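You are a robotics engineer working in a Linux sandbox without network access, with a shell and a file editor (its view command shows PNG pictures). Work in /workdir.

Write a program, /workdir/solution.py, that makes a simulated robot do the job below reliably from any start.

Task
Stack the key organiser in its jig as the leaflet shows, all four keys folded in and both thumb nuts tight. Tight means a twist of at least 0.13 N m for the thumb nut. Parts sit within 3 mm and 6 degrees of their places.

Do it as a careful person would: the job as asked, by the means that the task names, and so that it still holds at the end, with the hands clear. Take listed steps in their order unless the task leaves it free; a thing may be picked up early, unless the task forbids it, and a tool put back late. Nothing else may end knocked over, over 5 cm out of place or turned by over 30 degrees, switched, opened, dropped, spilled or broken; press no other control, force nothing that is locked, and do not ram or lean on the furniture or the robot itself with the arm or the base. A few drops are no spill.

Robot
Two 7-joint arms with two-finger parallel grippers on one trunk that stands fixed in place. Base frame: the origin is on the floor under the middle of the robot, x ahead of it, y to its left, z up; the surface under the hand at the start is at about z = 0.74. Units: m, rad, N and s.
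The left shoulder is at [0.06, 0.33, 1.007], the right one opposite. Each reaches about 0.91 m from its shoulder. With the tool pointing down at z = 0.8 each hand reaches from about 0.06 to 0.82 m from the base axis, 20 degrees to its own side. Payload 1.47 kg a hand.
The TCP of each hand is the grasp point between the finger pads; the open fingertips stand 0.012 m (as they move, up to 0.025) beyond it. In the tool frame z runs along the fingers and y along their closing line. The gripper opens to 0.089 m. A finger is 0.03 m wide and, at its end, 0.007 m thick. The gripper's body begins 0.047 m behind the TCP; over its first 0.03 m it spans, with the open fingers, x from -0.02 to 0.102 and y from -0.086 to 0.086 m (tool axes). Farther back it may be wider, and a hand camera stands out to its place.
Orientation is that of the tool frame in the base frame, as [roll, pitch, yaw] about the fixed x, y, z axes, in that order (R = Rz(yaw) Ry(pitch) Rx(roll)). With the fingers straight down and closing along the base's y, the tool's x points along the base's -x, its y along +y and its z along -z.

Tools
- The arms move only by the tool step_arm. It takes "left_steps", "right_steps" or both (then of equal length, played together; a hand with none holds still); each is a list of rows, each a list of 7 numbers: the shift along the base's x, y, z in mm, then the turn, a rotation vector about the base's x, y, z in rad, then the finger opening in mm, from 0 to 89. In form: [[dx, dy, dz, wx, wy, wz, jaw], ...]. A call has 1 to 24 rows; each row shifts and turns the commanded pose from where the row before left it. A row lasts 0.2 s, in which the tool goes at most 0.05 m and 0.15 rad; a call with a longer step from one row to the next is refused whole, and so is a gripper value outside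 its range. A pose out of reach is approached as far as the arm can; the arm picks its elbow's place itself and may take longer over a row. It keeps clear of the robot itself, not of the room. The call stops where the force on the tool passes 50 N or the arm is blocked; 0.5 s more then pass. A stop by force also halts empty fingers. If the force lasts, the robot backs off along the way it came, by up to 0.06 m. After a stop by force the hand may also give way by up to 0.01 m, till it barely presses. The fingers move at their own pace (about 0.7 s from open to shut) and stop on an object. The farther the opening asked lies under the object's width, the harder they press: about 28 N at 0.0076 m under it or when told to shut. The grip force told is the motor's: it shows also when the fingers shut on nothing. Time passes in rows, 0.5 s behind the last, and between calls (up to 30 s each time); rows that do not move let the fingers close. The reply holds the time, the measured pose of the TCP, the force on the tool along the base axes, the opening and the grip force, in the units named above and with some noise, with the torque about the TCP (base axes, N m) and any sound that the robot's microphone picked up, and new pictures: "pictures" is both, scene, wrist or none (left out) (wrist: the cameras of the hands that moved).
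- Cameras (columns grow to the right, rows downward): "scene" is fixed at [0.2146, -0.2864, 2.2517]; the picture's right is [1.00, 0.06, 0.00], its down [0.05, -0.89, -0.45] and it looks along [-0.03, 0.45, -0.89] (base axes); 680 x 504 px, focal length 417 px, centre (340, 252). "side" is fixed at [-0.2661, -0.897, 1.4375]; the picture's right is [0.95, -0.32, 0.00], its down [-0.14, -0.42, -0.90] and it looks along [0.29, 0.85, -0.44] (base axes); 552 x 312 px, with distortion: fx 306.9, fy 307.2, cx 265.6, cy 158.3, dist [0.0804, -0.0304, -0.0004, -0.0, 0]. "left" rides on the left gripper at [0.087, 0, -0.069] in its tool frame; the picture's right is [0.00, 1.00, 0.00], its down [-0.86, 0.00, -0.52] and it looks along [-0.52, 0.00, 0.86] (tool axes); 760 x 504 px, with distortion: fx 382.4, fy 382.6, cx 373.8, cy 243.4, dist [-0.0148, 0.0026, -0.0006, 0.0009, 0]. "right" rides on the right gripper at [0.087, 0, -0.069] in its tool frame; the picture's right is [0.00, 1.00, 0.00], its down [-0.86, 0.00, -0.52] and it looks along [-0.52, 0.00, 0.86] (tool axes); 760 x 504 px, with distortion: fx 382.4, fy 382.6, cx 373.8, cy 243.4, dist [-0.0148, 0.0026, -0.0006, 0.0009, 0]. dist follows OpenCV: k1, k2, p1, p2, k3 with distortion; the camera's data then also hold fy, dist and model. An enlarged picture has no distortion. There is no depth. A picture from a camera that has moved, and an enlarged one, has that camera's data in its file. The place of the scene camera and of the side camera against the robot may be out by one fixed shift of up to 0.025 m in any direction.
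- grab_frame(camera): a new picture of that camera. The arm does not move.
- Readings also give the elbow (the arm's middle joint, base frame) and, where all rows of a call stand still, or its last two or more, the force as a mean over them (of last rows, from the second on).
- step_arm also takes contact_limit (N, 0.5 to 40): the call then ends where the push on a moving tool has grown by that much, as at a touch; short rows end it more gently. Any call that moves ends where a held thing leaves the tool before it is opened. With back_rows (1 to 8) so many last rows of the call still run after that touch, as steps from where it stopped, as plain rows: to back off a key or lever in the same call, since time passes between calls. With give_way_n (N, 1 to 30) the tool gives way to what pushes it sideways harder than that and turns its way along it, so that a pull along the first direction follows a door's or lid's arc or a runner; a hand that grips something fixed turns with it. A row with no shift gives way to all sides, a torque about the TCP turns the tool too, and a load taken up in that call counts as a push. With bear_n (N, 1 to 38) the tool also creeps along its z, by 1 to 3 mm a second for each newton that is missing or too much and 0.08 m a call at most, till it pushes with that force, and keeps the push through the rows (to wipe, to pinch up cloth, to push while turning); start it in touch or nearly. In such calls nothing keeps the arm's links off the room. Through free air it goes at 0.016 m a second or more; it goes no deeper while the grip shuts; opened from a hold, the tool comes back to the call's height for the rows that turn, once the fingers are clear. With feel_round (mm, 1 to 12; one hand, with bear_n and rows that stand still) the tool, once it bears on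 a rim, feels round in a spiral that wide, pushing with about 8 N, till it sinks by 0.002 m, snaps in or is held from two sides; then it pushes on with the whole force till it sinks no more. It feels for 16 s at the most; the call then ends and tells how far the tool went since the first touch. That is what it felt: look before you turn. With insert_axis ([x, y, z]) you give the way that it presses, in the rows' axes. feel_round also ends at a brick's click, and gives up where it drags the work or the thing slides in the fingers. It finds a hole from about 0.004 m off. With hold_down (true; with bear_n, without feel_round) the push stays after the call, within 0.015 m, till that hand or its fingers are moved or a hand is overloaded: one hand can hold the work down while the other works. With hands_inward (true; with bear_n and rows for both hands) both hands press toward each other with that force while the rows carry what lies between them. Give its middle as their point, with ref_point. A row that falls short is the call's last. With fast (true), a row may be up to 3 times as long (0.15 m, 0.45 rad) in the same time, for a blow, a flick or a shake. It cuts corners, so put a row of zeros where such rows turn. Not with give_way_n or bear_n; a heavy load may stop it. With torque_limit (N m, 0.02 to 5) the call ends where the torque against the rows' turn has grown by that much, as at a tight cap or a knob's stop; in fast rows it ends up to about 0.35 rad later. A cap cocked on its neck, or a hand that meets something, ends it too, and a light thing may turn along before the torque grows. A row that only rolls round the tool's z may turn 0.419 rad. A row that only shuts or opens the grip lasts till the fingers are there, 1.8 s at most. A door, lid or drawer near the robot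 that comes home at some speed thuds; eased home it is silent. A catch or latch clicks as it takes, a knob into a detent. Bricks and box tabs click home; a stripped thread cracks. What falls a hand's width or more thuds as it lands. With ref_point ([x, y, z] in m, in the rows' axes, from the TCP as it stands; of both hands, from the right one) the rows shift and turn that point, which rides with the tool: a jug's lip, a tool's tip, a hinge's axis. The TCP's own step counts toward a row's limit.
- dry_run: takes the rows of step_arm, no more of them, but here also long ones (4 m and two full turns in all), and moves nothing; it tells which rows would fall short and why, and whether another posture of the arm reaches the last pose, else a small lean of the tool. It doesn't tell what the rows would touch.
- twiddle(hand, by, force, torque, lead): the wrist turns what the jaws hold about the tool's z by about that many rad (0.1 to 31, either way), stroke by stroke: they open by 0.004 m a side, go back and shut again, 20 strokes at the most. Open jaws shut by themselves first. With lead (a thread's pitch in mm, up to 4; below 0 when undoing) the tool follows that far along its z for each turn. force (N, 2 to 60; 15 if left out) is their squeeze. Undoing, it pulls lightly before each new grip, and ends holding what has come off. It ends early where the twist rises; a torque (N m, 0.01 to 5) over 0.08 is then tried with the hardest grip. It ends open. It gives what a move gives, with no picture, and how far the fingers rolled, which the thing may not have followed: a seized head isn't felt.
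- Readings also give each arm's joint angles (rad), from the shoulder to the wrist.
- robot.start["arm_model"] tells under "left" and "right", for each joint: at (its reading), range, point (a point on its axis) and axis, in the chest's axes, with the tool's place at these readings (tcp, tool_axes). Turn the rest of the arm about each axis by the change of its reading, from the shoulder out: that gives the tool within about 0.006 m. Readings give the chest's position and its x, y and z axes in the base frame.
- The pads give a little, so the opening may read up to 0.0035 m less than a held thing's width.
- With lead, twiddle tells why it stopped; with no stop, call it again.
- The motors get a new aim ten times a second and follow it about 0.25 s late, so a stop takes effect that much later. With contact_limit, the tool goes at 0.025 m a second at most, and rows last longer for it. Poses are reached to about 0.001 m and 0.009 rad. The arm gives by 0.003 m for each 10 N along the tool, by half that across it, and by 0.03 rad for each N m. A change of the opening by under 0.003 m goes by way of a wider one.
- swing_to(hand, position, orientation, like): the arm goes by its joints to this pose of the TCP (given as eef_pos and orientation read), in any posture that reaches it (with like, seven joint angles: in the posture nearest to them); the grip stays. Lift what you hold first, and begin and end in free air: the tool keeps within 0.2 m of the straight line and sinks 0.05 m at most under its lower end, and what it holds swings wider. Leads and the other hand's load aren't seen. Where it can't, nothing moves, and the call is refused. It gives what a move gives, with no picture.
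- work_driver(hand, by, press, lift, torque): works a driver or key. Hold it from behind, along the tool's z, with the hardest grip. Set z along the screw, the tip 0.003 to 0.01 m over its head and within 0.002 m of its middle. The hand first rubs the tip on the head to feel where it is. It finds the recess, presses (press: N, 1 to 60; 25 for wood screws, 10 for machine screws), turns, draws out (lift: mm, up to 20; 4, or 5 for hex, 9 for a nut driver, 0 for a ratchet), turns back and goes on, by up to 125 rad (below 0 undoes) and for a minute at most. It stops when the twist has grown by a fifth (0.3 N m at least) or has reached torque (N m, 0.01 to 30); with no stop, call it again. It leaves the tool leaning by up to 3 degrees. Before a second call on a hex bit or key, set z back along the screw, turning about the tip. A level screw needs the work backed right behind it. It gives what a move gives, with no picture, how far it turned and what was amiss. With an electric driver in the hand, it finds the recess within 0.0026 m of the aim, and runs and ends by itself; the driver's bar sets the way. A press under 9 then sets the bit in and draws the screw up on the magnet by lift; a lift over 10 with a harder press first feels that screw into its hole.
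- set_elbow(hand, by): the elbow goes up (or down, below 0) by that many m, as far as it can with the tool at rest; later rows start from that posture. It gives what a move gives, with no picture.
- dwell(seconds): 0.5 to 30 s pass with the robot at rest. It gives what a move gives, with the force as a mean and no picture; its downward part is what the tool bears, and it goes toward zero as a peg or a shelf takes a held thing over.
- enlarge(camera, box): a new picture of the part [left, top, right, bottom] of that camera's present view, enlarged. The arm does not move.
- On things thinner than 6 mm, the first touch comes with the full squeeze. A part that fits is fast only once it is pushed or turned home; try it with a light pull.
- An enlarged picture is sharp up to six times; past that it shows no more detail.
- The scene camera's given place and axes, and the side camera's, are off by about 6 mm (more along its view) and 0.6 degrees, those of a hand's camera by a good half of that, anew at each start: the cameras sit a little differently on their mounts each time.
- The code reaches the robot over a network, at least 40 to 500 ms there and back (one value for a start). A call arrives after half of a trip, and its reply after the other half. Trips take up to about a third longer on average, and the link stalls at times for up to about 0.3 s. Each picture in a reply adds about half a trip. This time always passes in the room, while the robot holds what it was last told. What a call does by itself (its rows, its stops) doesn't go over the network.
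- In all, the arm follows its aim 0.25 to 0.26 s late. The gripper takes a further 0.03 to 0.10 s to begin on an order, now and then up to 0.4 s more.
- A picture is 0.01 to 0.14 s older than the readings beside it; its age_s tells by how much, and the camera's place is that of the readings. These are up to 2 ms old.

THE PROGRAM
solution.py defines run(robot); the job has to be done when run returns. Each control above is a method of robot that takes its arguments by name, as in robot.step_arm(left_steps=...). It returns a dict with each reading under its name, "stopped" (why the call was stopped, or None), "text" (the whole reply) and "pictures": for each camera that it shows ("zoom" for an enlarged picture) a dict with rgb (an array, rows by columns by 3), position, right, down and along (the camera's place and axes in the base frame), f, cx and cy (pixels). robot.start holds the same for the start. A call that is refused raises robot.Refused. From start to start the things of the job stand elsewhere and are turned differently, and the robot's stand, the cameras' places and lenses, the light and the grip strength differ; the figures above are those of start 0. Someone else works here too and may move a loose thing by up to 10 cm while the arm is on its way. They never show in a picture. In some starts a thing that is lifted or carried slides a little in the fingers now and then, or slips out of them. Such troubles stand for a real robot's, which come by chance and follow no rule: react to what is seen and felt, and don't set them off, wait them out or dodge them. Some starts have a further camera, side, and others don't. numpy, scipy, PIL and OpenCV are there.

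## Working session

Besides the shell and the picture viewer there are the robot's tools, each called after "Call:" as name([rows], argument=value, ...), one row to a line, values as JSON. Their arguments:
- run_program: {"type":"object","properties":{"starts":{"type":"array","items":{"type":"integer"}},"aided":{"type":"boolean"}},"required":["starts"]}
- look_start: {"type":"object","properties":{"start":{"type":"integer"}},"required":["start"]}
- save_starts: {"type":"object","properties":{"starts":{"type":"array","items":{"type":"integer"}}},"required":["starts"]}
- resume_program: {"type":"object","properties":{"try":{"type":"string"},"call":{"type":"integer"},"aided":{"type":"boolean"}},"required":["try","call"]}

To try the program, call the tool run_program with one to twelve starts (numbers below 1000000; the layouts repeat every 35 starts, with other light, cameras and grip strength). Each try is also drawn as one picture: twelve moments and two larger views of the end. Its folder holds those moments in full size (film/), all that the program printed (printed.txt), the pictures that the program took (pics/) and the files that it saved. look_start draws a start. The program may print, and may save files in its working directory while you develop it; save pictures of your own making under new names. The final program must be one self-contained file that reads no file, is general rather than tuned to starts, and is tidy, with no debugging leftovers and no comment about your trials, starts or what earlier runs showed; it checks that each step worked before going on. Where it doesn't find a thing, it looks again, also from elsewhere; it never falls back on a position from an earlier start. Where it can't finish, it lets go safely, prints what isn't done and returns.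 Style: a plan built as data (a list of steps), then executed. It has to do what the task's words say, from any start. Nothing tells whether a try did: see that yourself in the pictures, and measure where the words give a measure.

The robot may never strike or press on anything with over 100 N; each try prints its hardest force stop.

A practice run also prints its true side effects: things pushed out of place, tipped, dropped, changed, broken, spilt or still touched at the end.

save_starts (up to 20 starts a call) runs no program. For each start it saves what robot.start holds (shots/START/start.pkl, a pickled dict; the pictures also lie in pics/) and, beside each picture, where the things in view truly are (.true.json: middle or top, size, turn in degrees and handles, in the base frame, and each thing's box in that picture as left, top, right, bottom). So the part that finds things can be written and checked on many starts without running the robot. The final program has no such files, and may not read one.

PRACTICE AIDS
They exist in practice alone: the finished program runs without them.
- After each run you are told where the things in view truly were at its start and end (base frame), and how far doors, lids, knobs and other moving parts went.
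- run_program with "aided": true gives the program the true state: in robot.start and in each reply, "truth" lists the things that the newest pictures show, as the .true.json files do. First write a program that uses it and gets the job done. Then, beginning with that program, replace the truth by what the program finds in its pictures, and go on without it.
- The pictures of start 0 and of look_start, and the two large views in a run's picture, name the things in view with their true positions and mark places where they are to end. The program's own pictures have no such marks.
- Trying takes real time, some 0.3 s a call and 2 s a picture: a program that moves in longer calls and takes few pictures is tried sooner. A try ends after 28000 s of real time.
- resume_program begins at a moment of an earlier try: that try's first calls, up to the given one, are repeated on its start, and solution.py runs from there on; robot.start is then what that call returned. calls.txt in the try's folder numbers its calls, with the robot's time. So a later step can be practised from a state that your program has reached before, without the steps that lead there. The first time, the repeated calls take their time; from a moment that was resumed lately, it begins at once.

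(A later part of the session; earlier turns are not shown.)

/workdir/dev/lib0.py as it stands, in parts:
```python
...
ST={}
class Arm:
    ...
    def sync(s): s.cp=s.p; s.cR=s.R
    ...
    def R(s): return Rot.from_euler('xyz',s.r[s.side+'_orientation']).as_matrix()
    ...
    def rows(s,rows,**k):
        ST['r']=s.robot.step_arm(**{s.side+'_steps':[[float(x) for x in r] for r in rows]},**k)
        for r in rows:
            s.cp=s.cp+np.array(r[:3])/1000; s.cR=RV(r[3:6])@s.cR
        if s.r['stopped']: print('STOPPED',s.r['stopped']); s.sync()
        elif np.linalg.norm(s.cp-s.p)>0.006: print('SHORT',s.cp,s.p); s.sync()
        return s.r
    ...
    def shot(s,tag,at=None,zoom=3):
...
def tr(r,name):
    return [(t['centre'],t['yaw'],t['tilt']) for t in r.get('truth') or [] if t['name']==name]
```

```bash
cd /workdir; ls; ls dev runs; echo ----; cat solution.py
```

```text
dev
pics
runs
shots
solution.py
start0
dev:
ba.py
exp_over.py
exp_stack.py
fit0.py
lib0.py
mont.py
sheet_left0.png
sheet_left1.png
sheet_left2.png
sheet_right0.png
sheet_right1.png
sheet_right2.png
sheet_scene0.png
sheet_scene1.png
sheet_scene2.png
summ.py
truth.py
v.png
v0.png
v1.png
v2.png

runs:
003_start0
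004_start0
005_start0
006_start0
007_start0
008_start0
009_start0
010_start36
010_start37
010_start38
010_start39
010_start40
010_start41
010_start42
010_start43
010_start44
010_start45
010_start46
010_start66
----
import numpy as np, pickle, cv2
from scipy.spatial.transform import Rotation as Rot
np.set_printoptions(suppress=True,linewidth=200)
DOWN=np.diag([-1.,1,-1])
def Rz(a): return Rot.from_euler('z',a).as_matrix()
def RV(v): return Rot.from_rotvec(v).as_matrix()
def VR(R): return Rot.from_matrix(R).as_rotvec()
LOG=[]
ST={}
class Arm:
    def __init__(s,robot,side):
        s.robot=robot; s.side=side; ST.setdefault('r',robot.start); s.jaw=89; s.yaw=0.; s.sync()
        s.yaw=np.arctan2(-s.R[0,1],s.R[1,1])
    def sync(s): s.cp=s.p; s.cR=s.R
    @property
    def r(s): return ST['r']
    @property
    def p(s): return np.array(s.r[s.side+'_eef_pos'])
    @property
    def R(s): return Rot.from_euler('xyz',s.r[s.side+'_orientation']).as_matrix()
    @property
    def F(s): return np.array(s.r[s.side+'_wrist_force'])
    def rows(s,rows,**k):
        ST['r']=s.robot.step_arm(**{s.side+'_steps':[[float(x) for x in r] for r in rows]},**k)
        for r in rows:
            s.cp=s.cp+np.array(r[:3])/1000; s.cR=RV(r[3:6])@s.cR
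        if s.r['stopped']: print('STOPPED',s.r['stopped']); s.sync()
        elif np.linalg.norm(s.cp-s.p)>0.006: print('SHORT',s.cp,s.p); s.sync()
        return s.r
    def say(s,tag=''):
        r=s.r
        print(tag,'t',r['clock'],'p',r[s.side+'_eef_pos'],'o',r[s.side+'_orientation'],'F',r[s.side+'_wrist_force'],'T',r[s.side+'_wrist_torque'],'gap',r[s.side+'_finger_gap'],r[s.side+'_gripper_force'],'j7',r[s.side+'_joint angles'][6])
    def go(s,p,yaw=None,jaw=None,tilt=None,step=40,tip=0.,**k):
        "tilt: rotvec in tool axes; tip: p is the point tip along tool z"
        if jaw is not None: s.jaw=jaw
        if yaw is None: yaw=s.yaw
        Rt=Rz(yaw)@DOWN
        if tilt is not None: Rt=Rt@RV(tilt)
        p=np.array(p)-Rt[:,2]*tip
        dy=yaw-s.yaw
        d=(p-s.cp)*1000
        w2=VR(Rt@(Rz(dy)@s.cR).T)
        n=int(max(1,np.ceil(np.linalg.norm(d)/step),np.ceil(np.hypot(dy,np.linalg.norm(w2))/0.14)))
        rows=[];Rp=s.cR
        for i in range(1,n+1):
            Rn=Rz(dy*(i/n-1))@RV(w2*i/n)@Rz(dy)@s.cR
            rows.append([*(d/n),*VR(Rn@Rp.T),s.jaw]);Rp=Rn
        for i in range(0,n,24):
            if s.rows(rows[i:i+24],**k)['stopped']: break
        s.yaw=yaw
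        return np.round((s.p-p)*1000,2),np.round(VR(s.R@Rt.T),4)
    def grip(s,jaw):
        s.jaw=jaw; s.rows([[0,0,0,0,0,0,jaw]])
    def shot(s,tag,at=None,zoom=3):
        if at is None:
            r=s.robot.grab_frame(camera=s.side); pic=r['pictures'][s.side]
        else:
            c=s.R.T@(np.array(at)-s.p)-[0.087,0,-0.069]
            x,y,z=c[1],c@[-0.856,0,-0.517],c@[-0.517,0,0.856]
            u,v=373.8+382.4*x/z,243.4+382.4*y/z
            w,h=380/zoom,252/zoom
            u=np.clip(u,w,760-w);v=np.clip(v,h,504-h)
            r=s.robot.enlarge(camera=s.side,box=[int(u-w),int(v-h),int(u+w),int(v+h)]); pic=r['pictures']['zoom']
        if s.side+'_eef_pos' in r: ST['r']=r
        LOG.append(dict(tag=tag,side=s.side,p=s.p,R=s.R,pic=pic,gap=s.r[s.side+'_finger_gap'],truth=r.get('truth')))
        cv2.imwrite(f's{len(LOG)-1:02d}_{tag}.png',pic['rgb'][...,::-1])
        pickle.dump(LOG,open('log.pkl','wb'))
        return r
def tr(r,name):
    return [(t['centre'],t['yaw'],t['tilt']) for t in r.get('truth') or [] if t['name']==name]
d=np.radians
def fine(A,p,yaw,tilt,tol=0.4,n=8):
    Rt=Rz(yaw)@DOWN@RV(tilt); p=np.array(p)-Rt[:,2]*0.0247
    for i in range(n):
        e=(p-A.p)*1000
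        if np.hypot(*e[:2])<tol and abs(e[2])<0.5: break
        A.rows([[*(e*0.7),*(0.5*VR(Rt@A.R.T)),A.jaw],[0,0,0,0,0,0,A.jaw]])
    print('   fine',i,np.round((A.p-p)*1000,2))
def tip(A): return A.p+A.R[:,2]*0.0247
def down(A,mm,lim=6,step=1.0):
    n=min(24,int(np.ceil(mm/step))); A.rows([[0,0,-mm/n,0,0,0,A.jaw]]*n,contact_limit=lim)
def run(robot):
    ST['r']=robot.dwell(seconds=0.5)
    L=Arm(robot,'left'); L.jaw=0; L.yaw=d(270); tilt=[d(-8),0,0]
    def rep(tag):
        print('  ',tag,np.round((tip(L)-[0.68,0.02,0])*1000,1),'F',L.F,L.r.get('left_mean force'),'t',L.r['clock'],(L.r['stopped'] or '')[:0])
    for off,meth in [((0,0),'push'),((0,0),'give'),((0.8,0),'push'),((0,0.8),'give'),((-0.8,0),'feel'),((0,-1.5),'push'),((2.2,0),'feel')]:
        h=np.array([0.68+off[0]/1000,0.02+off[1]/1000,0.785])
        L.go(h,d(270),tilt=tilt,tip=0.0247,step=5); fine(L,h,d(270),tilt,n=3)
        print(off,meth)
        if meth=='push':
            for lim in (5,10,20):
                down(L,tip(L)[2]*1000-757,lim,step=1.5); rep(lim)
                if tip(L)[2]<0.7615: break
        elif meth=='give':
            L.rows([[0,0,-1.5,0,0,0,0]]*18,give_way_n=2,contact_limit=10); rep('give')
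        else:
            down(L,tip(L)[2]*1000-757,4,step=1.5); rep(4)
            L.rows([[0,0,0,0,0,0,0]]*2,bear_n=10,feel_round=3,insert_axis=[0,0,-1]); rep('feel'); L.sync()
            print([l for l in L.r['text'].split('\n') if not l.startswith(('left_','right_','chest','clock'))])
        L.rows([[0,0,2,0,0,0,0]]*int((786-tip(L)[2]*1000)/2))
    print(tr(L.shot('end'),'blue key'),tip(L))
```

```bash
cd /workdir; cat dev/lib0.py; echo ------; cat dev/exp_stack.py; echo -----; cat dev/truth.py; cat dev/mont.py
```

```text
import numpy as np, pickle, cv2
from scipy.spatial.transform import Rotation as Rot
np.set_printoptions(suppress=True,linewidth=200)
DOWN=np.diag([-1.,1,-1])
def Rz(a): return Rot.from_euler('z',a).as_matrix()
def RV(v): return Rot.from_rotvec(v).as_matrix()
def VR(R): return Rot.from_matrix(R).as_rotvec()
LOG=[]
ST={}
class Arm:
    def __init__(s,robot,side):
        s.robot=robot; s.side=side; ST.setdefault('r',robot.start); s.jaw=89; s.yaw=0.; s.sync()
        s.yaw=np.arctan2(-s.R[0,1],s.R[1,1])
    def sync(s): s.cp=s.p; s.cR=s.R
    @property
    def r(s): return ST['r']
    @property
    def p(s): return np.array(s.r[s.side+'_eef_pos'])
    @property
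    def R(s): return Rot.from_euler('xyz',s.r[s.side+'_orientation']).as_matrix()
    @property
    def F(s): return np.array(s.r[s.side+'_wrist_force'])
    def rows(s,rows,**k):
        ST['r']=s.robot.step_arm(**{s.side+'_steps':[[float(x) for x in r] for r in rows]},**k)
        for r in rows:
            s.cp=s.cp+np.array(r[:3])/1000; s.cR=RV(r[3:6])@s.cR
        if s.r['stopped']: print('STOPPED',s.r['stopped']); s.sync()
        elif np.linalg.norm(s.cp-s.p)>0.006: print('SHORT',s.cp,s.p); s.sync()
        return s.r
    def say(s,tag=''):
        r=s.r
        print(tag,'t',r['clock'],'p',r[s.side+'_eef_pos'],'o',r[s.side+'_orientation'],'F',r[s.side+'_wrist_force'],'T',r[s.side+'_wrist_torque'],'gap',r[s.side+'_finger_gap'],r[s.side+'_gripper_force'],'j7',r[s.side+'_joint angles'][6])
    def go(s,p,yaw=None,jaw=None,tilt=None,step=40,tip=0.,**k):
        "tilt: rotvec in tool axes; tip: p is the point tip along tool z"
        if jaw is not None: s.jaw=jaw
        if yaw is None: yaw=s.yaw
        Rt=Rz(yaw)@DOWN
        if tilt is not None: Rt=Rt@RV(tilt)
        p=np.array(p)-Rt[:,2]*tip
        dy=yaw-s.yaw
        d=(p-s.cp)*1000
        w2=VR(Rt@(Rz(dy)@s.cR).T)
        n=int(max(1,np.ceil(np.linalg.norm(d)/step),np.ceil(np.hypot(dy,np.linalg.norm(w2))/0.14)))
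        rows=[];Rp=s.cR
        for i in range(1,n+1):
            Rn=Rz(dy*(i/n-1))@RV(w2*i/n)@Rz(dy)@s.cR
            rows.append([*(d/n),*VR(Rn@Rp.T),s.jaw]);Rp=Rn
        for i in range(0,n,24):
            if s.rows(rows[i:i+24],**k)['stopped']: break
        s.yaw=yaw
        return np.round((s.p-p)*1000,2),np.round(VR(s.R@Rt.T),4)
    def grip(s,jaw):
        s.jaw=jaw; s.rows([[0,0,0,0,0,0,jaw]])
    def shot(s,tag,at=None,zoom=3):
        if at is None:
            r=s.robot.grab_frame(camera=s.side); pic=r['pictures'][s.side]
        else:
            c=s.R.T@(np.array(at)-s.p)-[0.087,0,-0.069]
            x,y,z=c[1],c@[-0.856,0,-0.517],c@[-0.517,0,0.856]
            u,v=373.8+382.4*x/z,243.4+382.4*y/z
            w,h=380/zoom,252/zoom
            u=np.clip(u,w,760-w);v=np.clip(v,h,504-h)
            r=s.robot.enlarge(camera=s.side,box=[int(u-w),int(v-h),int(u+w),int(v+h)]); pic=r['pictures']['zoom']
        if s.side+'_eef_pos' in r: ST['r']=r
        LOG.append(dict(tag=tag,side=s.side,p=s.p,R=s.R,pic=pic,gap=s.r[s.side+'_finger_gap'],truth=r.get('truth')))
        cv2.imwrite(f's{len(LOG)-1:02d}_{tag}.png',pic['rgb'][...,::-1])
        pickle.dump(LOG,open('log.pkl','wb'))
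        return r
def tr(r,name):
    return [(t['centre'],t['yaw'],t['tilt']) for t in r.get('truth') or [] if t['name']==name]
------
import numpy as np, pickle, cv2
from scipy.spatial.transform import Rotation as Rot
np.set_printoptions(suppress=True,linewidth=200)
DOWN=np.diag([-1.,1,-1])
def Rz(a): return Rot.from_euler('z',a).as_matrix()
def RV(v): return Rot.from_rotvec(v).as_matrix()
def VR(R): return Rot.from_matrix(R).as_rotvec()
LOG=[]
ST={}
class Arm:
    def __init__(s,robot,side):
        s.robot=robot; s.side=side; ST.setdefault('r',robot.start); s.jaw=89; s.yaw=0.; s.sync()
        s.yaw=np.arctan2(-s.R[0,1],s.R[1,1])
    def sync(s): s.cp=s.p; s.cR=s.R
    @property
    def r(s): return ST['r']
    @property
    def p(s): return np.array(s.r[s.side+'_eef_pos'])
    @property
    def R(s): return Rot.from_euler('xyz',s.r[s.side+'_orientation']).as_matrix()
    @property
    def F(s): return np.array(s.r[s.side+'_wrist_force'])
    def rows(s,rows,**k):
        ST['r']=s.robot.step_arm(**{s.side+'_steps':[[float(x) for x in r] for r in rows]},**k)
        for r in rows:
            s.cp=s.cp+np.array(r[:3])/1000; s.cR=RV(r[3:6])@s.cR
        if s.r['stopped']: print('STOPPED',s.r['stopped']); s.sync()
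        elif np.linalg.norm(s.cp-s.p)>0.006: print('SHORT',s.cp,s.p); s.sync()
        return s.r
    def say(s,tag=''):
        r=s.r
        print(tag,'t',r['clock'],'p',r[s.side+'_eef_pos'],'o',r[s.side+'_orientation'],'F',r[s.side+'_wrist_force'],'T',r[s.side+'_wrist_torque'],'gap',r[s.side+'_finger_gap'],r[s.side+'_gripper_force'],'j7',r[s.side+'_joint angles'][6])
    def go(s,p,yaw=None,jaw=None,tilt=None,step=40,tip=0.,**k):
        "tilt: rotvec in tool axes; tip: p is the point tip along tool z"
        if jaw is not None: s.jaw=jaw
        if yaw is None: yaw=s.yaw
        Rt=Rz(yaw)@DOWN
        if tilt is not None: Rt=Rt@RV(tilt)
        p=np.array(p)-Rt[:,2]*tip
        dy=yaw-s.yaw
        d=(p-s.cp)*1000
        w2=VR(Rt@(Rz(dy)@s.cR).T)
        n=int(max(1,np.ceil(np.linalg.norm(d)/step),np.ceil(np.hypot(dy,np.linalg.norm(w2))/0.14)))
        rows=[];Rp=s.cR
        for i in range(1,n+1):
            Rn=Rz(dy*(i/n-1))@RV(w2*i/n)@Rz(dy)@s.cR
            rows.append([*(d/n),*VR(Rn@Rp.T),s.jaw]);Rp=Rn
        for i in range(0,n,24):
            if s.rows(rows[i:i+24],**k)['stopped']: break
        s.yaw=yaw
        return np.round((s.p-p)*1000,2),np.round(VR(s.R@Rt.T),4)
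    def grip(s,jaw):
        s.jaw=jaw; s.rows([[0,0,0,0,0,0,jaw]])
    def shot(s,tag,at=None,zoom=3):
        if at is None:
            r=s.robot.grab_frame(camera=s.side); pic=r['pictures'][s.side]
        else:
            c=s.R.T@(np.array(at)-s.p)-[0.087,0,-0.069]
            x,y,z=c[1],c@[-0.856,0,-0.517],c@[-0.517,0,0.856]
            u,v=373.8+382.4*x/z,243.4+382.4*y/z
            w,h=380/zoom,252/zoom
            u=np.clip(u,w,760-w);v=np.clip(v,h,504-h)
            r=s.robot.enlarge(camera=s.side,box=[int(u-w),int(v-h),int(u+w),int(v+h)]); pic=r['pictures']['zoom']
        if s.side+'_eef_pos' in r: ST['r']=r
        LOG.append(dict(tag=tag,side=s.side,p=s.p,R=s.R,pic=pic,gap=s.r[s.side+'_finger_gap'],truth=r.get('truth')))
        cv2.imwrite(f's{len(LOG)-1:02d}_{tag}.png',pic['rgb'][...,::-1])
        pickle.dump(LOG,open('log.pkl','wb'))
        return r
def tr(r,name):
    return [(t['centre'],t['yaw'],t['tilt']) for t in r.get('truth') or [] if t['name']==name]
d=np.radians
def fine(A,p,yaw,tilt,tol=0.4,n=8):
    Rt=Rz(yaw)@DOWN@RV(tilt); p=np.array(p)-Rt[:,2]*0.0247
    for i in range(n):
        e=(p-A.p)*1000
        if np.hypot(*e[:2])<tol and abs(e[2])<0.5: break
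        A.rows([[*(e*0.7),*(0.5*VR(Rt@A.R.T)),A.jaw],[0,0,0,0,0,0,A.jaw]])
    print('   fine',i,np.round((A.p-p)*1000,2))
def tip(A): return A.p+A.R[:,2]*0.0247
def down(A,mm,lim=6,step=1.0):
    n=min(24,int(np.ceil(mm/step))); A.rows([[0,0,-mm/n,0,0,0,A.jaw]]*n,contact_limit=lim)
def move(A,name,src,yaw0,dst,yaw1,tilt,depth,seat,H=0.03,wide=32,nut=False):
    "src,dst: grip point xy; src z = bottom of part"
    src=np.array(src); dst=np.array(dst)
    A.go(src+[0,0,0.08],yaw0,tilt=tilt,tip=0.0247,jaw=wide)
    A.go(src+[0,0,H],yaw0,tilt=tilt,tip=0.0247); A.rows([[0,0,0,0,0,0,A.jaw]]); A.shot('pre_'+name[:3],src,3 if 'bar' not in name else 1.3)
    g=src+[0,0,-depth]
    A.go(g+[0,0,0.001],yaw0,tilt=tilt,tip=0.0247,step=5,contact_limit=5); fine(A,g,yaw0,tilt)
    A.grip(0); A.say('grip '+name); off=A.R.T@(src-A.p)
    A.go(src+[0,0,0.07],yaw0,tilt=tilt,tip=0.0247,step=15)
    A.go(dst+[0,0,0.07],yaw1,tilt=tilt,tip=0.0247)
    h=np.array([dst[0],dst[1],0.785-depth])
    A.go(h+[0,0,0.01],yaw1,tilt=tilt,tip=0.0247); A.go(h,yaw1,tilt=tilt,tip=0.0247,step=5); fine(A,h,yaw1,tilt)
    print(tr(A.shot('held_'+name[:3],h,3 if 'bar' not in name else 1.3),name),np.round(tip(A),4))
    down(A,(0.785-seat)*1000+2); A.say('down'); print('  bottom at',np.round(tip(A)+[0,0,depth],4))
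    print(tr(A.shot('down_'+name[:3],dst,3 if 'bar' not in name else 1.3),name))
    if nut: return
    A.grip(wide); A.go(dst+[0,0,0.05],yaw1,tilt=tilt,tip=0.0247,step=10); A.rows([[0,0,0,0,0,0,A.jaw]])
    print('  after',tr(A.shot('after_'+name[:3],dst,3 if 'bar' not in name else 1.3),name))
    A.go(dst+[0,0,0.09],yaw1,tilt=tilt,tip=0.0247)
def run(robot):
    R=Arm(robot,'right'); L=Arm(robot,'left')
    R.go([0.40,-0.35,1.0],d(-45))
    u=np.array([np.sin(d(3)),np.cos(d(3)),0]); v=np.array([u[1],-u[0],0])
    c=np.array([0.602,0.258,0.756])
    key=lambda i:c+v*0.046*(i-1.5)+u*0.015
    PL=np.array([0.68,0.11,0.758]); PR=np.array([0.68,0.02,0.758]); Z=[0,0,0]
    move(L,'red key',key(1),d(87),PL,d(90),Z,0.0005,0.758)
    move(L,'blue key',key(3),d(87),PR,d(270),[d(-8),0,0],0.0,0.758)
    L.go([0.45,0.35,0.95],d(90))
    move(R,'white spacer',[0.673,-0.173,0.756],d(-90),PR,d(-60),[d(-8),0,0],0.0,0.7626)
    move(R,'white spacer',[0.6765,-0.113,0.756],d(-10),PL,d(10),[d(-5),d(-13),0],0.0,0.7626)
    R.go([0.45,-0.35,0.95],d(-90))
    move(L,'yellow key',key(0),d(87),PL,d(90),Z,0.0005,0.7656)
    move(L,'green key',key(2),d(87),PR,d(270),[0,d(-10),0],0.0,0.7656)
    L.go([0.45,0.35,0.95],d(90))
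    move(R,'orange top bar',np.array([0.731,-0.146,0.756])-u*0.02,d(-93),[0.68,0.045,0.758],d(-90),[d(-8),d(5),0],0.0,0.7702)
    R.go([0.45,-0.35,0.95],d(-90))
    move(L,'thumb nut',[0.605,0.034,0.740],d(90),PL,d(90),Z,-0.003,0.776,nut=True)
-----
import json,glob,pickle
def things(n):
    out={}
    for f in glob.glob(f'/workdir/shots/{n}/pics/*.true.json'):
        for t in json.load(open(f))['things']:
            out[(t['name'],tuple(t['centre']))]=t
    return list(out.values())
if __name__=='__main__':
  for n in range(35):
    s=pickle.load(open(f'/workdir/shots/{n}/start.pkl','rb'))
    print('==',n,'L',s['left_eef_pos'],'R',s['right_eef_pos'],list(s['pictures']), 'f',s['pictures']['left']['f'], s['chest position'])
    for t in sorted(things(n),key=lambda t:t['name']):
        print('   ',t['name'],t['centre'],t['size'],t['yaw'],t['foot_top_z'])
import sys,cv2,numpy as np,os
def mont(files,cols,out='/workdir/dev/v.png',w=760,h=504,label=True):
    ims=[]
    for f in files:
        im=cv2.imread(f) if isinstance(f,str) else f
        sc=min(w/im.shape[1],h/im.shape[0])
        im=cv2.resize(im,None,fx=sc,fy=sc,interpolation=cv2.INTER_AREA if sc<1 else cv2.INTER_CUBIC)
        c=np.zeros((h,w,3),np.uint8); c[:im.shape[0],:im.shape[1]]=im[:h,:w]
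        if label and isinstance(f,str): cv2.putText(c,os.path.basename(f)[:-4],(4,16),0,0.55,(0,255,255),1,cv2.LINE_AA)
        ims.append(c)
    while len(ims)%cols: ims.append(np.zeros((h,w,3),np.uint8))
    cv2.imwrite(out,np.vstack([np.hstack(ims[i:i+cols]) for i in range(0,len(ims),cols)]))
if __name__=='__main__':
    cols=int(sys.argv[1]); w=int(sys.argv[2])
    mont(sys.argv[3:],cols,w=w,h=int(w*504/760))
```

Call:
resume_program(try="009_start0", call=57, aided=true)

```text
start 0: the program ran to its end; ended at 183 s after 49 calls; force stops 0; side effects: key blue is still touched; picture: runs/011_start0/film.png
truly, at the start (base frame, m): red key middle [0.579, 0.259, 0.758], turned -93.0 degrees; blue key middle [0.671, 0.255, 0.758], turned -93.0 degrees; yellow key middle [0.533, 0.261, 0.758], turned -93.0 degrees; green key middle [0.625, 0.257, 0.758], turned -93.0 degrees; white spacer middle [0.677, -0.113, 0.757], turned -93.0 degrees; white spacer middle [0.673, -0.173, 0.757], turned -93.0 degrees; orange top bar middle [0.731, -0.146, 0.758], turned -93.0 degrees; thumb nut middle [0.735, 0.059, 0.745], turned -5.0 degrees; thumb nut middle [0.605, 0.034, 0.745], turned -11.0 degrees; ribbed beech board middle [0.665, -0.143, 0.748], turned -93.0 degrees; camera middle [0.605, -0.355, 0.781], turned -90.0 degrees; bottom bar middle [0.68, 0.065, 0.768], turned -90.0 degrees; ribbed beech board middle [0.602, 0.258, 0.748], turned -93.0 degrees; microphone middle [0.77, -0.285, 0.82], turned -90.0 degrees
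truly, at the end (base frame, m): red key middle [0.679, 0.094, 0.761], turned -93.0 degrees; blue key middle [0.68, 0.036, 0.797], turned 91.0 degrees; yellow key middle [0.533, 0.261, 0.758], turned -93.0 degrees; green key middle [0.625, 0.257, 0.758], turned -93.0 degrees; white spacer middle [0.677, -0.113, 0.757], turned -93.0 degrees; white spacer middle [0.673, -0.173, 0.757], turned -93.0 degrees; orange top bar middle [0.731, -0.146, 0.758], turned -93.0 degrees; thumb nut middle [0.735, 0.059, 0.745], turned -5.0 degrees; thumb nut middle [0.605, 0.034, 0.745], turned -11.0 degrees; bottom bar middle [0.68, 0.065, 0.768], turned -90.0 degrees; ribbed beech board middle [0.665, -0.143, 0.748], turned -93.0 degrees; leaflet middle [0.891, 0.068, 0.873], turned -89.0 degrees; ribbed beech board middle [0.602, 0.258, 0.748], turned -93.0 degrees; camera middle [0.605, -0.355, 0.781], turned -90.0 degrees; microphone middle [0.77, -0.285, 0.82], turned -90.0 degrees; blue plug middle [0.72, -0.452, 0.746], turned 0.0 degrees
ow's line, as far along as the tool got
   5 [  1.9  -0.9 777.7] F [-0.4  0.6 -0.3] None t 102.0 
   10 [  1.6  -0.1 760.5] F [-4.3  1.8  5.1] None t 105.3 
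   fine 2 [-0.06  0.2  -0.56]
(0, 0.8) give
   give [  0.7   1.  760.6] F [-0.6  0.5  4.1] None t 116.1 
   fine 2 [-0.56 -0.9   0.34]
(-0.8, 0) feel
STOPPED stopped in row 19 (left hand): the force on the tool changed by as much as was asked; the commanded pose now lies on the row's line, as far along as the tool got
   4 [ -0.6  -0.3 759.7] F [ 0.  -0.5  0.2] None t 127.3 
STOPPED stopped in row 2 (left hand): it sank and bears again, or is held from two sides; the commanded pose is now the measured one
   feel [ -0.8   0.  759.5] F [1.5 0.6 1.1] [-0.48, 1.38, 7.67] t 141.1 
["left joints allow a turn about the tool's z of: [5.411, -1.396]", 'the left tool went since the first touch: [0.0001, 0.0003, -0.0001]', 'stopped in row 2 (left hand): it sank and bears again, or is held from two sides; the commanded pose is now the measured one']
   fine 1 [-0.06  0.    0.24]
(0, -1.5) push
STOPPED stopped in row 9 (left hand): the force on the tool changed by as much as was asked; the commanded pose now lies on the row's line, as far along as the tool got
   5 [  0.6  -1.3 777.9] F [-0.3  0.3  0.3] None t 148.5 
STOPPED stopped in row 6 (left hand): the force on the tool changed by as much as was asked; the commanded pose now lies on the row's line, as far along as the tool got
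   10 [  1.2  -1.8 778.1] F [-1.3 -0.2  0.4] None t 150.3 
SHORT [0.6778     0.0183     0.78145943] [0.6798 0.017  0.7973]
   20 [  3.6  -3.3 772.9] F [-4.  -0.5 17.5] None t 153.9 
SHORT [0.6798 0.017  0.8093] [0.6777 0.0177 0.7972]
   fine 2 [-0.66 -0.5  -0.36]
(2.2, 0) feel
STOPPED stopped in row 19 (left hand): the force on the tool changed by as much as was asked; the commanded pose now lies on the row's line, as far along as the tool got
   4 [  2.1   0.3 761. ] F [-0.9  0.1  0.9] None t 164.2 
STOPPED stopped in row 2 (left hand): it sank and bears again, or is held from two sides; the commanded pose is now the measured one
   feel [  2.    0.4 760.8] F [-1.1  0.2  0.8] [-0.56, 0.64, 7.88] t 179.4 
["left joints allow a turn about the tool's z of: [5.411, -1.396]", 'the left tool went since the first touch: [-0.0001, 0.0003, 0.0001]', 'stopped in row 2 (left hand): it sank and bears again, or is held from two sides; the commanded pose is now the measured one']
[([0.68, 0.036, 0.797], 91.0, 7)] [0.6814714  0.02058872 0.78367938]
```

```bash
cd /workdir; cut -c1-200 runs/011_start0/printed.txt; cat runs/011_start0/calls.txt | tail -50 | cut -c1-200
```

```text
   fine 2 [-0.36  0.1   0.24]
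(0, 0) push
STOPPED stopped in row 11 (left hand): the force on the tool changed by as much as was asked; the commanded pose now lies on the row's line, as far along as the tool got
   5 [  0.2   0.2 773. ] F [-0.1  1.3  0.1] None t 77.5 
STOPPED stopped in row 7 (left hand): the force on the tool changed by as much as was asked; the commanded pose now lies on the row's line, as far along as the tool got
   10 [  0.2   0.1 773. ] F [-0.9  1.3  0.7] None t 79.5 
SHORT [0.6768     0.0201     0.78146989] [0.6782 0.0194 0.7935]
   20 [  1.8  -0.6 769.1] F [-5.8  4.8 16.4] None t 82.2 
SHORT [0.6782 0.0194 0.8095] [0.6764 0.0193 0.7964]
   fine 2 [-0.76  0.   -0.36]
(0, 0) give
   give [ -0.4  -0.1 759.8] F [ 0.3 -0.9  4.8] None t 92.6 
   fine 2 [ 0.74  0.6  -0.56]
(0.8, 0) push
STOPPED stopped in row 10 (left hand): the force on the tool changed by as much as was asked; the commanded pose now lies on the row's line, as far along as the tool got
   5 [  1.9  -0.9 777.7] F [-0.4  0.6 -0.3] None t 102.0 
   10 [  1.6  -0.1 760.5] F [-4.3  1.8  5.1] None t 105.3 
   fine 2 [-0.06  0.2  -0.56]
(0, 0.8) give
   give [  0.7   1.  760.6] F [-0.6  0.5  4.1] None t 116.1 
   fine 2 [-0.56 -0.9   0.34]
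(-0.8, 0) feel
STOPPED stopped in row 19 (left hand): the force on the tool changed by as much as was asked; the commanded pose now lies on the row's line, as far along as the tool got
   4 [ -0.6  -0.3 759.7] F [ 0.  -0.5  0.2] None t 127.3 
STOPPED stopped in row 2 (left hand): it sank and bears again, or is held from two sides; the commanded pose is now the measured one
   feel [ -0.8   0.  759.5] F [1.5 0.6 1.1] [-0.48, 1.38, 7.67] t 141.1 
["left joints allow a turn about the tool's z of: [5.411, -1.396]", 'the left tool went since the first touch: [0.0001, 0.0003, -0.0001]', 'stopped in row 2 (left hand): it sank and bears again, or is
   fine 1 [-0.06  0.    0.24]
(0, -1.5) push
STOPPED stopped in row 9 (left hand): the force on the tool changed by as much as was asked; the commanded pose now lies on the row's line, as far along as the tool got
   5 [  0.6  -1.3 777.9] F [-0.3  0.3  0.3] None t 148.5 
STOPPED stopped in row 6 (left hand): the force on the tool changed by as much as was asked; the commanded pose now lies on the row's line, as far along as the tool got
   10 [  1.2  -1.8 778.1] F [-1.3 -0.2  0.4] None t 150.3 
SHORT [0.6778     0.0183     0.78145943] [0.6798 0.017  0.7973]
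   20 [  3.6  -3.3 772.9] F [-4.  -0.5 17.5] None t 153.9 
SHORT [0.6798 0.017  0.8093] [0.6777 0.0177 0.7972]
   fine 2 [-0.66 -0.5  -0.36]
(2.2, 0) feel
STOPPED stopped in row 19 (left hand): the force on the tool changed by as much as was asked; the commanded pose now lies on the row's line, as far along as the tool got
   4 [  2.1   0.3 761. ] F [-0.9  0.1  0.9] None t 164.2 
STOPPED stopped in row 2 (left hand): it sank and bears again, or is held from two sides; the commanded pose is now the measured one
   feel [  2.    0.4 760.8] F [-1.1  0.2  0.8] [-0.56, 0.64, 7.88] t 179.4 
["left joints allow a turn about the tool's z of: [5.411, -1.396]", 'the left tool went since the first touch: [-0.0001, 0.0003, 0.0001]', 'stopped in row 2 (left hand): it sank and bears again, or is
[([0.68, 0.036, 0.797], 91.0, 7)] [0.6814714  0.02058872 0.78367938]
57 69.9 s enlarge
58 71.0 s dwell
59 71.8 s step_arm
60 72.7 s step_arm
61 73.7 s step_arm
62 74.7 s step_arm
63 77.5 s step_arm
64 79.5 s step_arm
65 82.2 s step_arm
66 84.4 s step_arm
67 85.5 s step_arm
68 86.5 s step_arm
69 87.5 s step_arm
70 88.4 s step_arm
71 92.6 s step_arm
72 95.8 s step_arm
73 96.5 s step_arm
74 97.5 s step_arm
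75 98.5 s step_arm
76 99.4 s step_arm
77 102.0 s step_arm
78 105.3 s step_arm
79 108.3 s step_arm
80 109.1 s step_arm
81 110.0 s step_arm
82 111.0 s step_arm
83 112.0 s step_arm
84 116.1 s step_arm
85 119.1 s step_arm
86 119.9 s step_arm
87 120.8 s step_arm
88 121.8 s step_arm
89 122.8 s step_arm
90 127.3 s step_arm
91 141.1 s step_arm
92 144.2 s step_arm
93 145.2 s step_arm
94 146.1 s step_arm
95 148.5 s step_arm
96 150.3 s step_arm
97 153.9 s step_arm
98 155.7 s step_arm
99 156.8 s step_arm
100 157.8 s step_arm
101 158.8 s step_arm
102 159.7 s step_arm
103 164.2 s step_arm
104 179.4 s step_arm
105 182.4 s step_arm
106 182.4 s grab_frame
```

View /workdir/runs/011_start0/film.png

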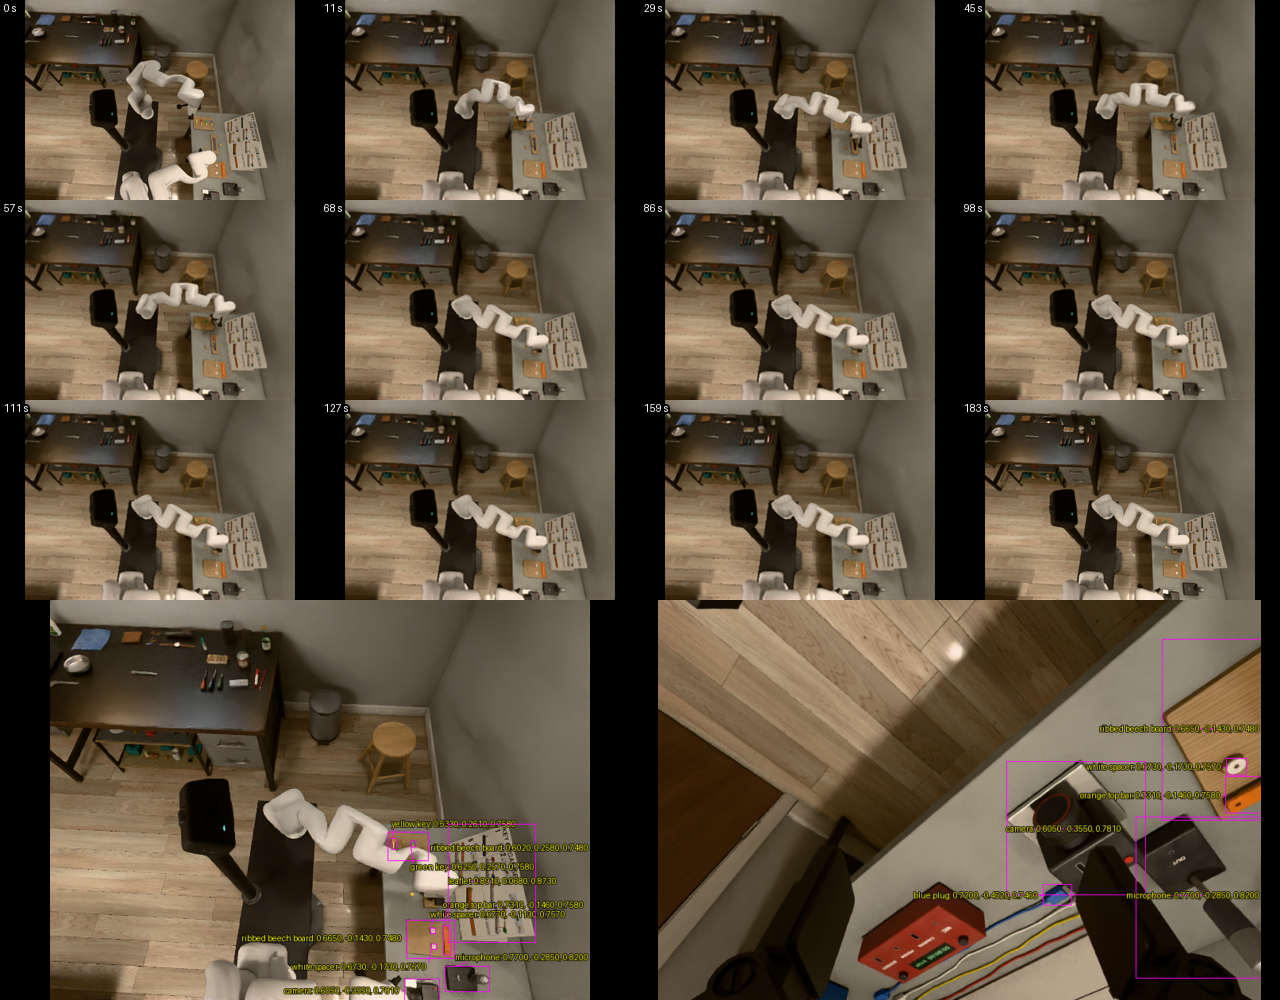

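```bash
cd /workdir
python3 - <<'E'
s=open('dev/lib0.py').read().replace("print('STOPPED',s.r['stopped']); s.sync()","print('   stop:',s.r['stopped'][:90]); s.sync()")
open('dev/lib0.py','w').write(s)
E
cat dev/lib0.py > solution.py; cat >> solution.py <<'E'
d=np.radians
def tip(A): return A.p+A.R[:,2]*0.0247
def run(robot):
    ST['r']=robot.dwell(seconds=0.5)
    L=Arm(robot,'left'); L.jaw=0; L.yaw=d(270); tilt=[d(-8),0,0]
    Z=[0,0,0,0,0,0,0]
    def rep(tag):
        print('  ',tag,np.round((tip(L)-[0.68,0.02,0])*1000,1),'F',L.F,L.r.get('left_mean force'),'T',L.r['left_wrist_torque'],'t',L.r['clock'])
    def sweep():
        for ax in (0,1):
            for st in [0.6]*3+[-0.6]*6+[0.6]*3:
                r=list(Z); r[ax]=st
                L.rows([r,Z,Z]); rep(f'{ax} {st} cmd {np.round((L.cp+L.cR[:,2]*0.0247-[0.68,0.02,0])*1000,1)[:2]}')
    rep('start')
    L.rows([[0,0,-1,0,0,0,0]]*9,contact_limit=4); rep('thread')
    sweep()
    L.rows([[0,0,-1,0,0,0,0]]*10,contact_limit=4); rep('lower')
    if tip(L)[2]>0.771:
        L.rows([Z]*2,bear_n=6,feel_round=2,insert_axis=[0,0,-1]); rep('feel'); L.sync()
        print([l for l in L.r['text'].split('\n') if 'went' in l])
        L.rows([[0,0,1,0,0,0,0]]*5); rep('up')
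    sweep()
    print(tr(L.shot('end',[0.68,0.02,0.77]),'blue key'),tip(L))
E
```

```text
(no output)
```

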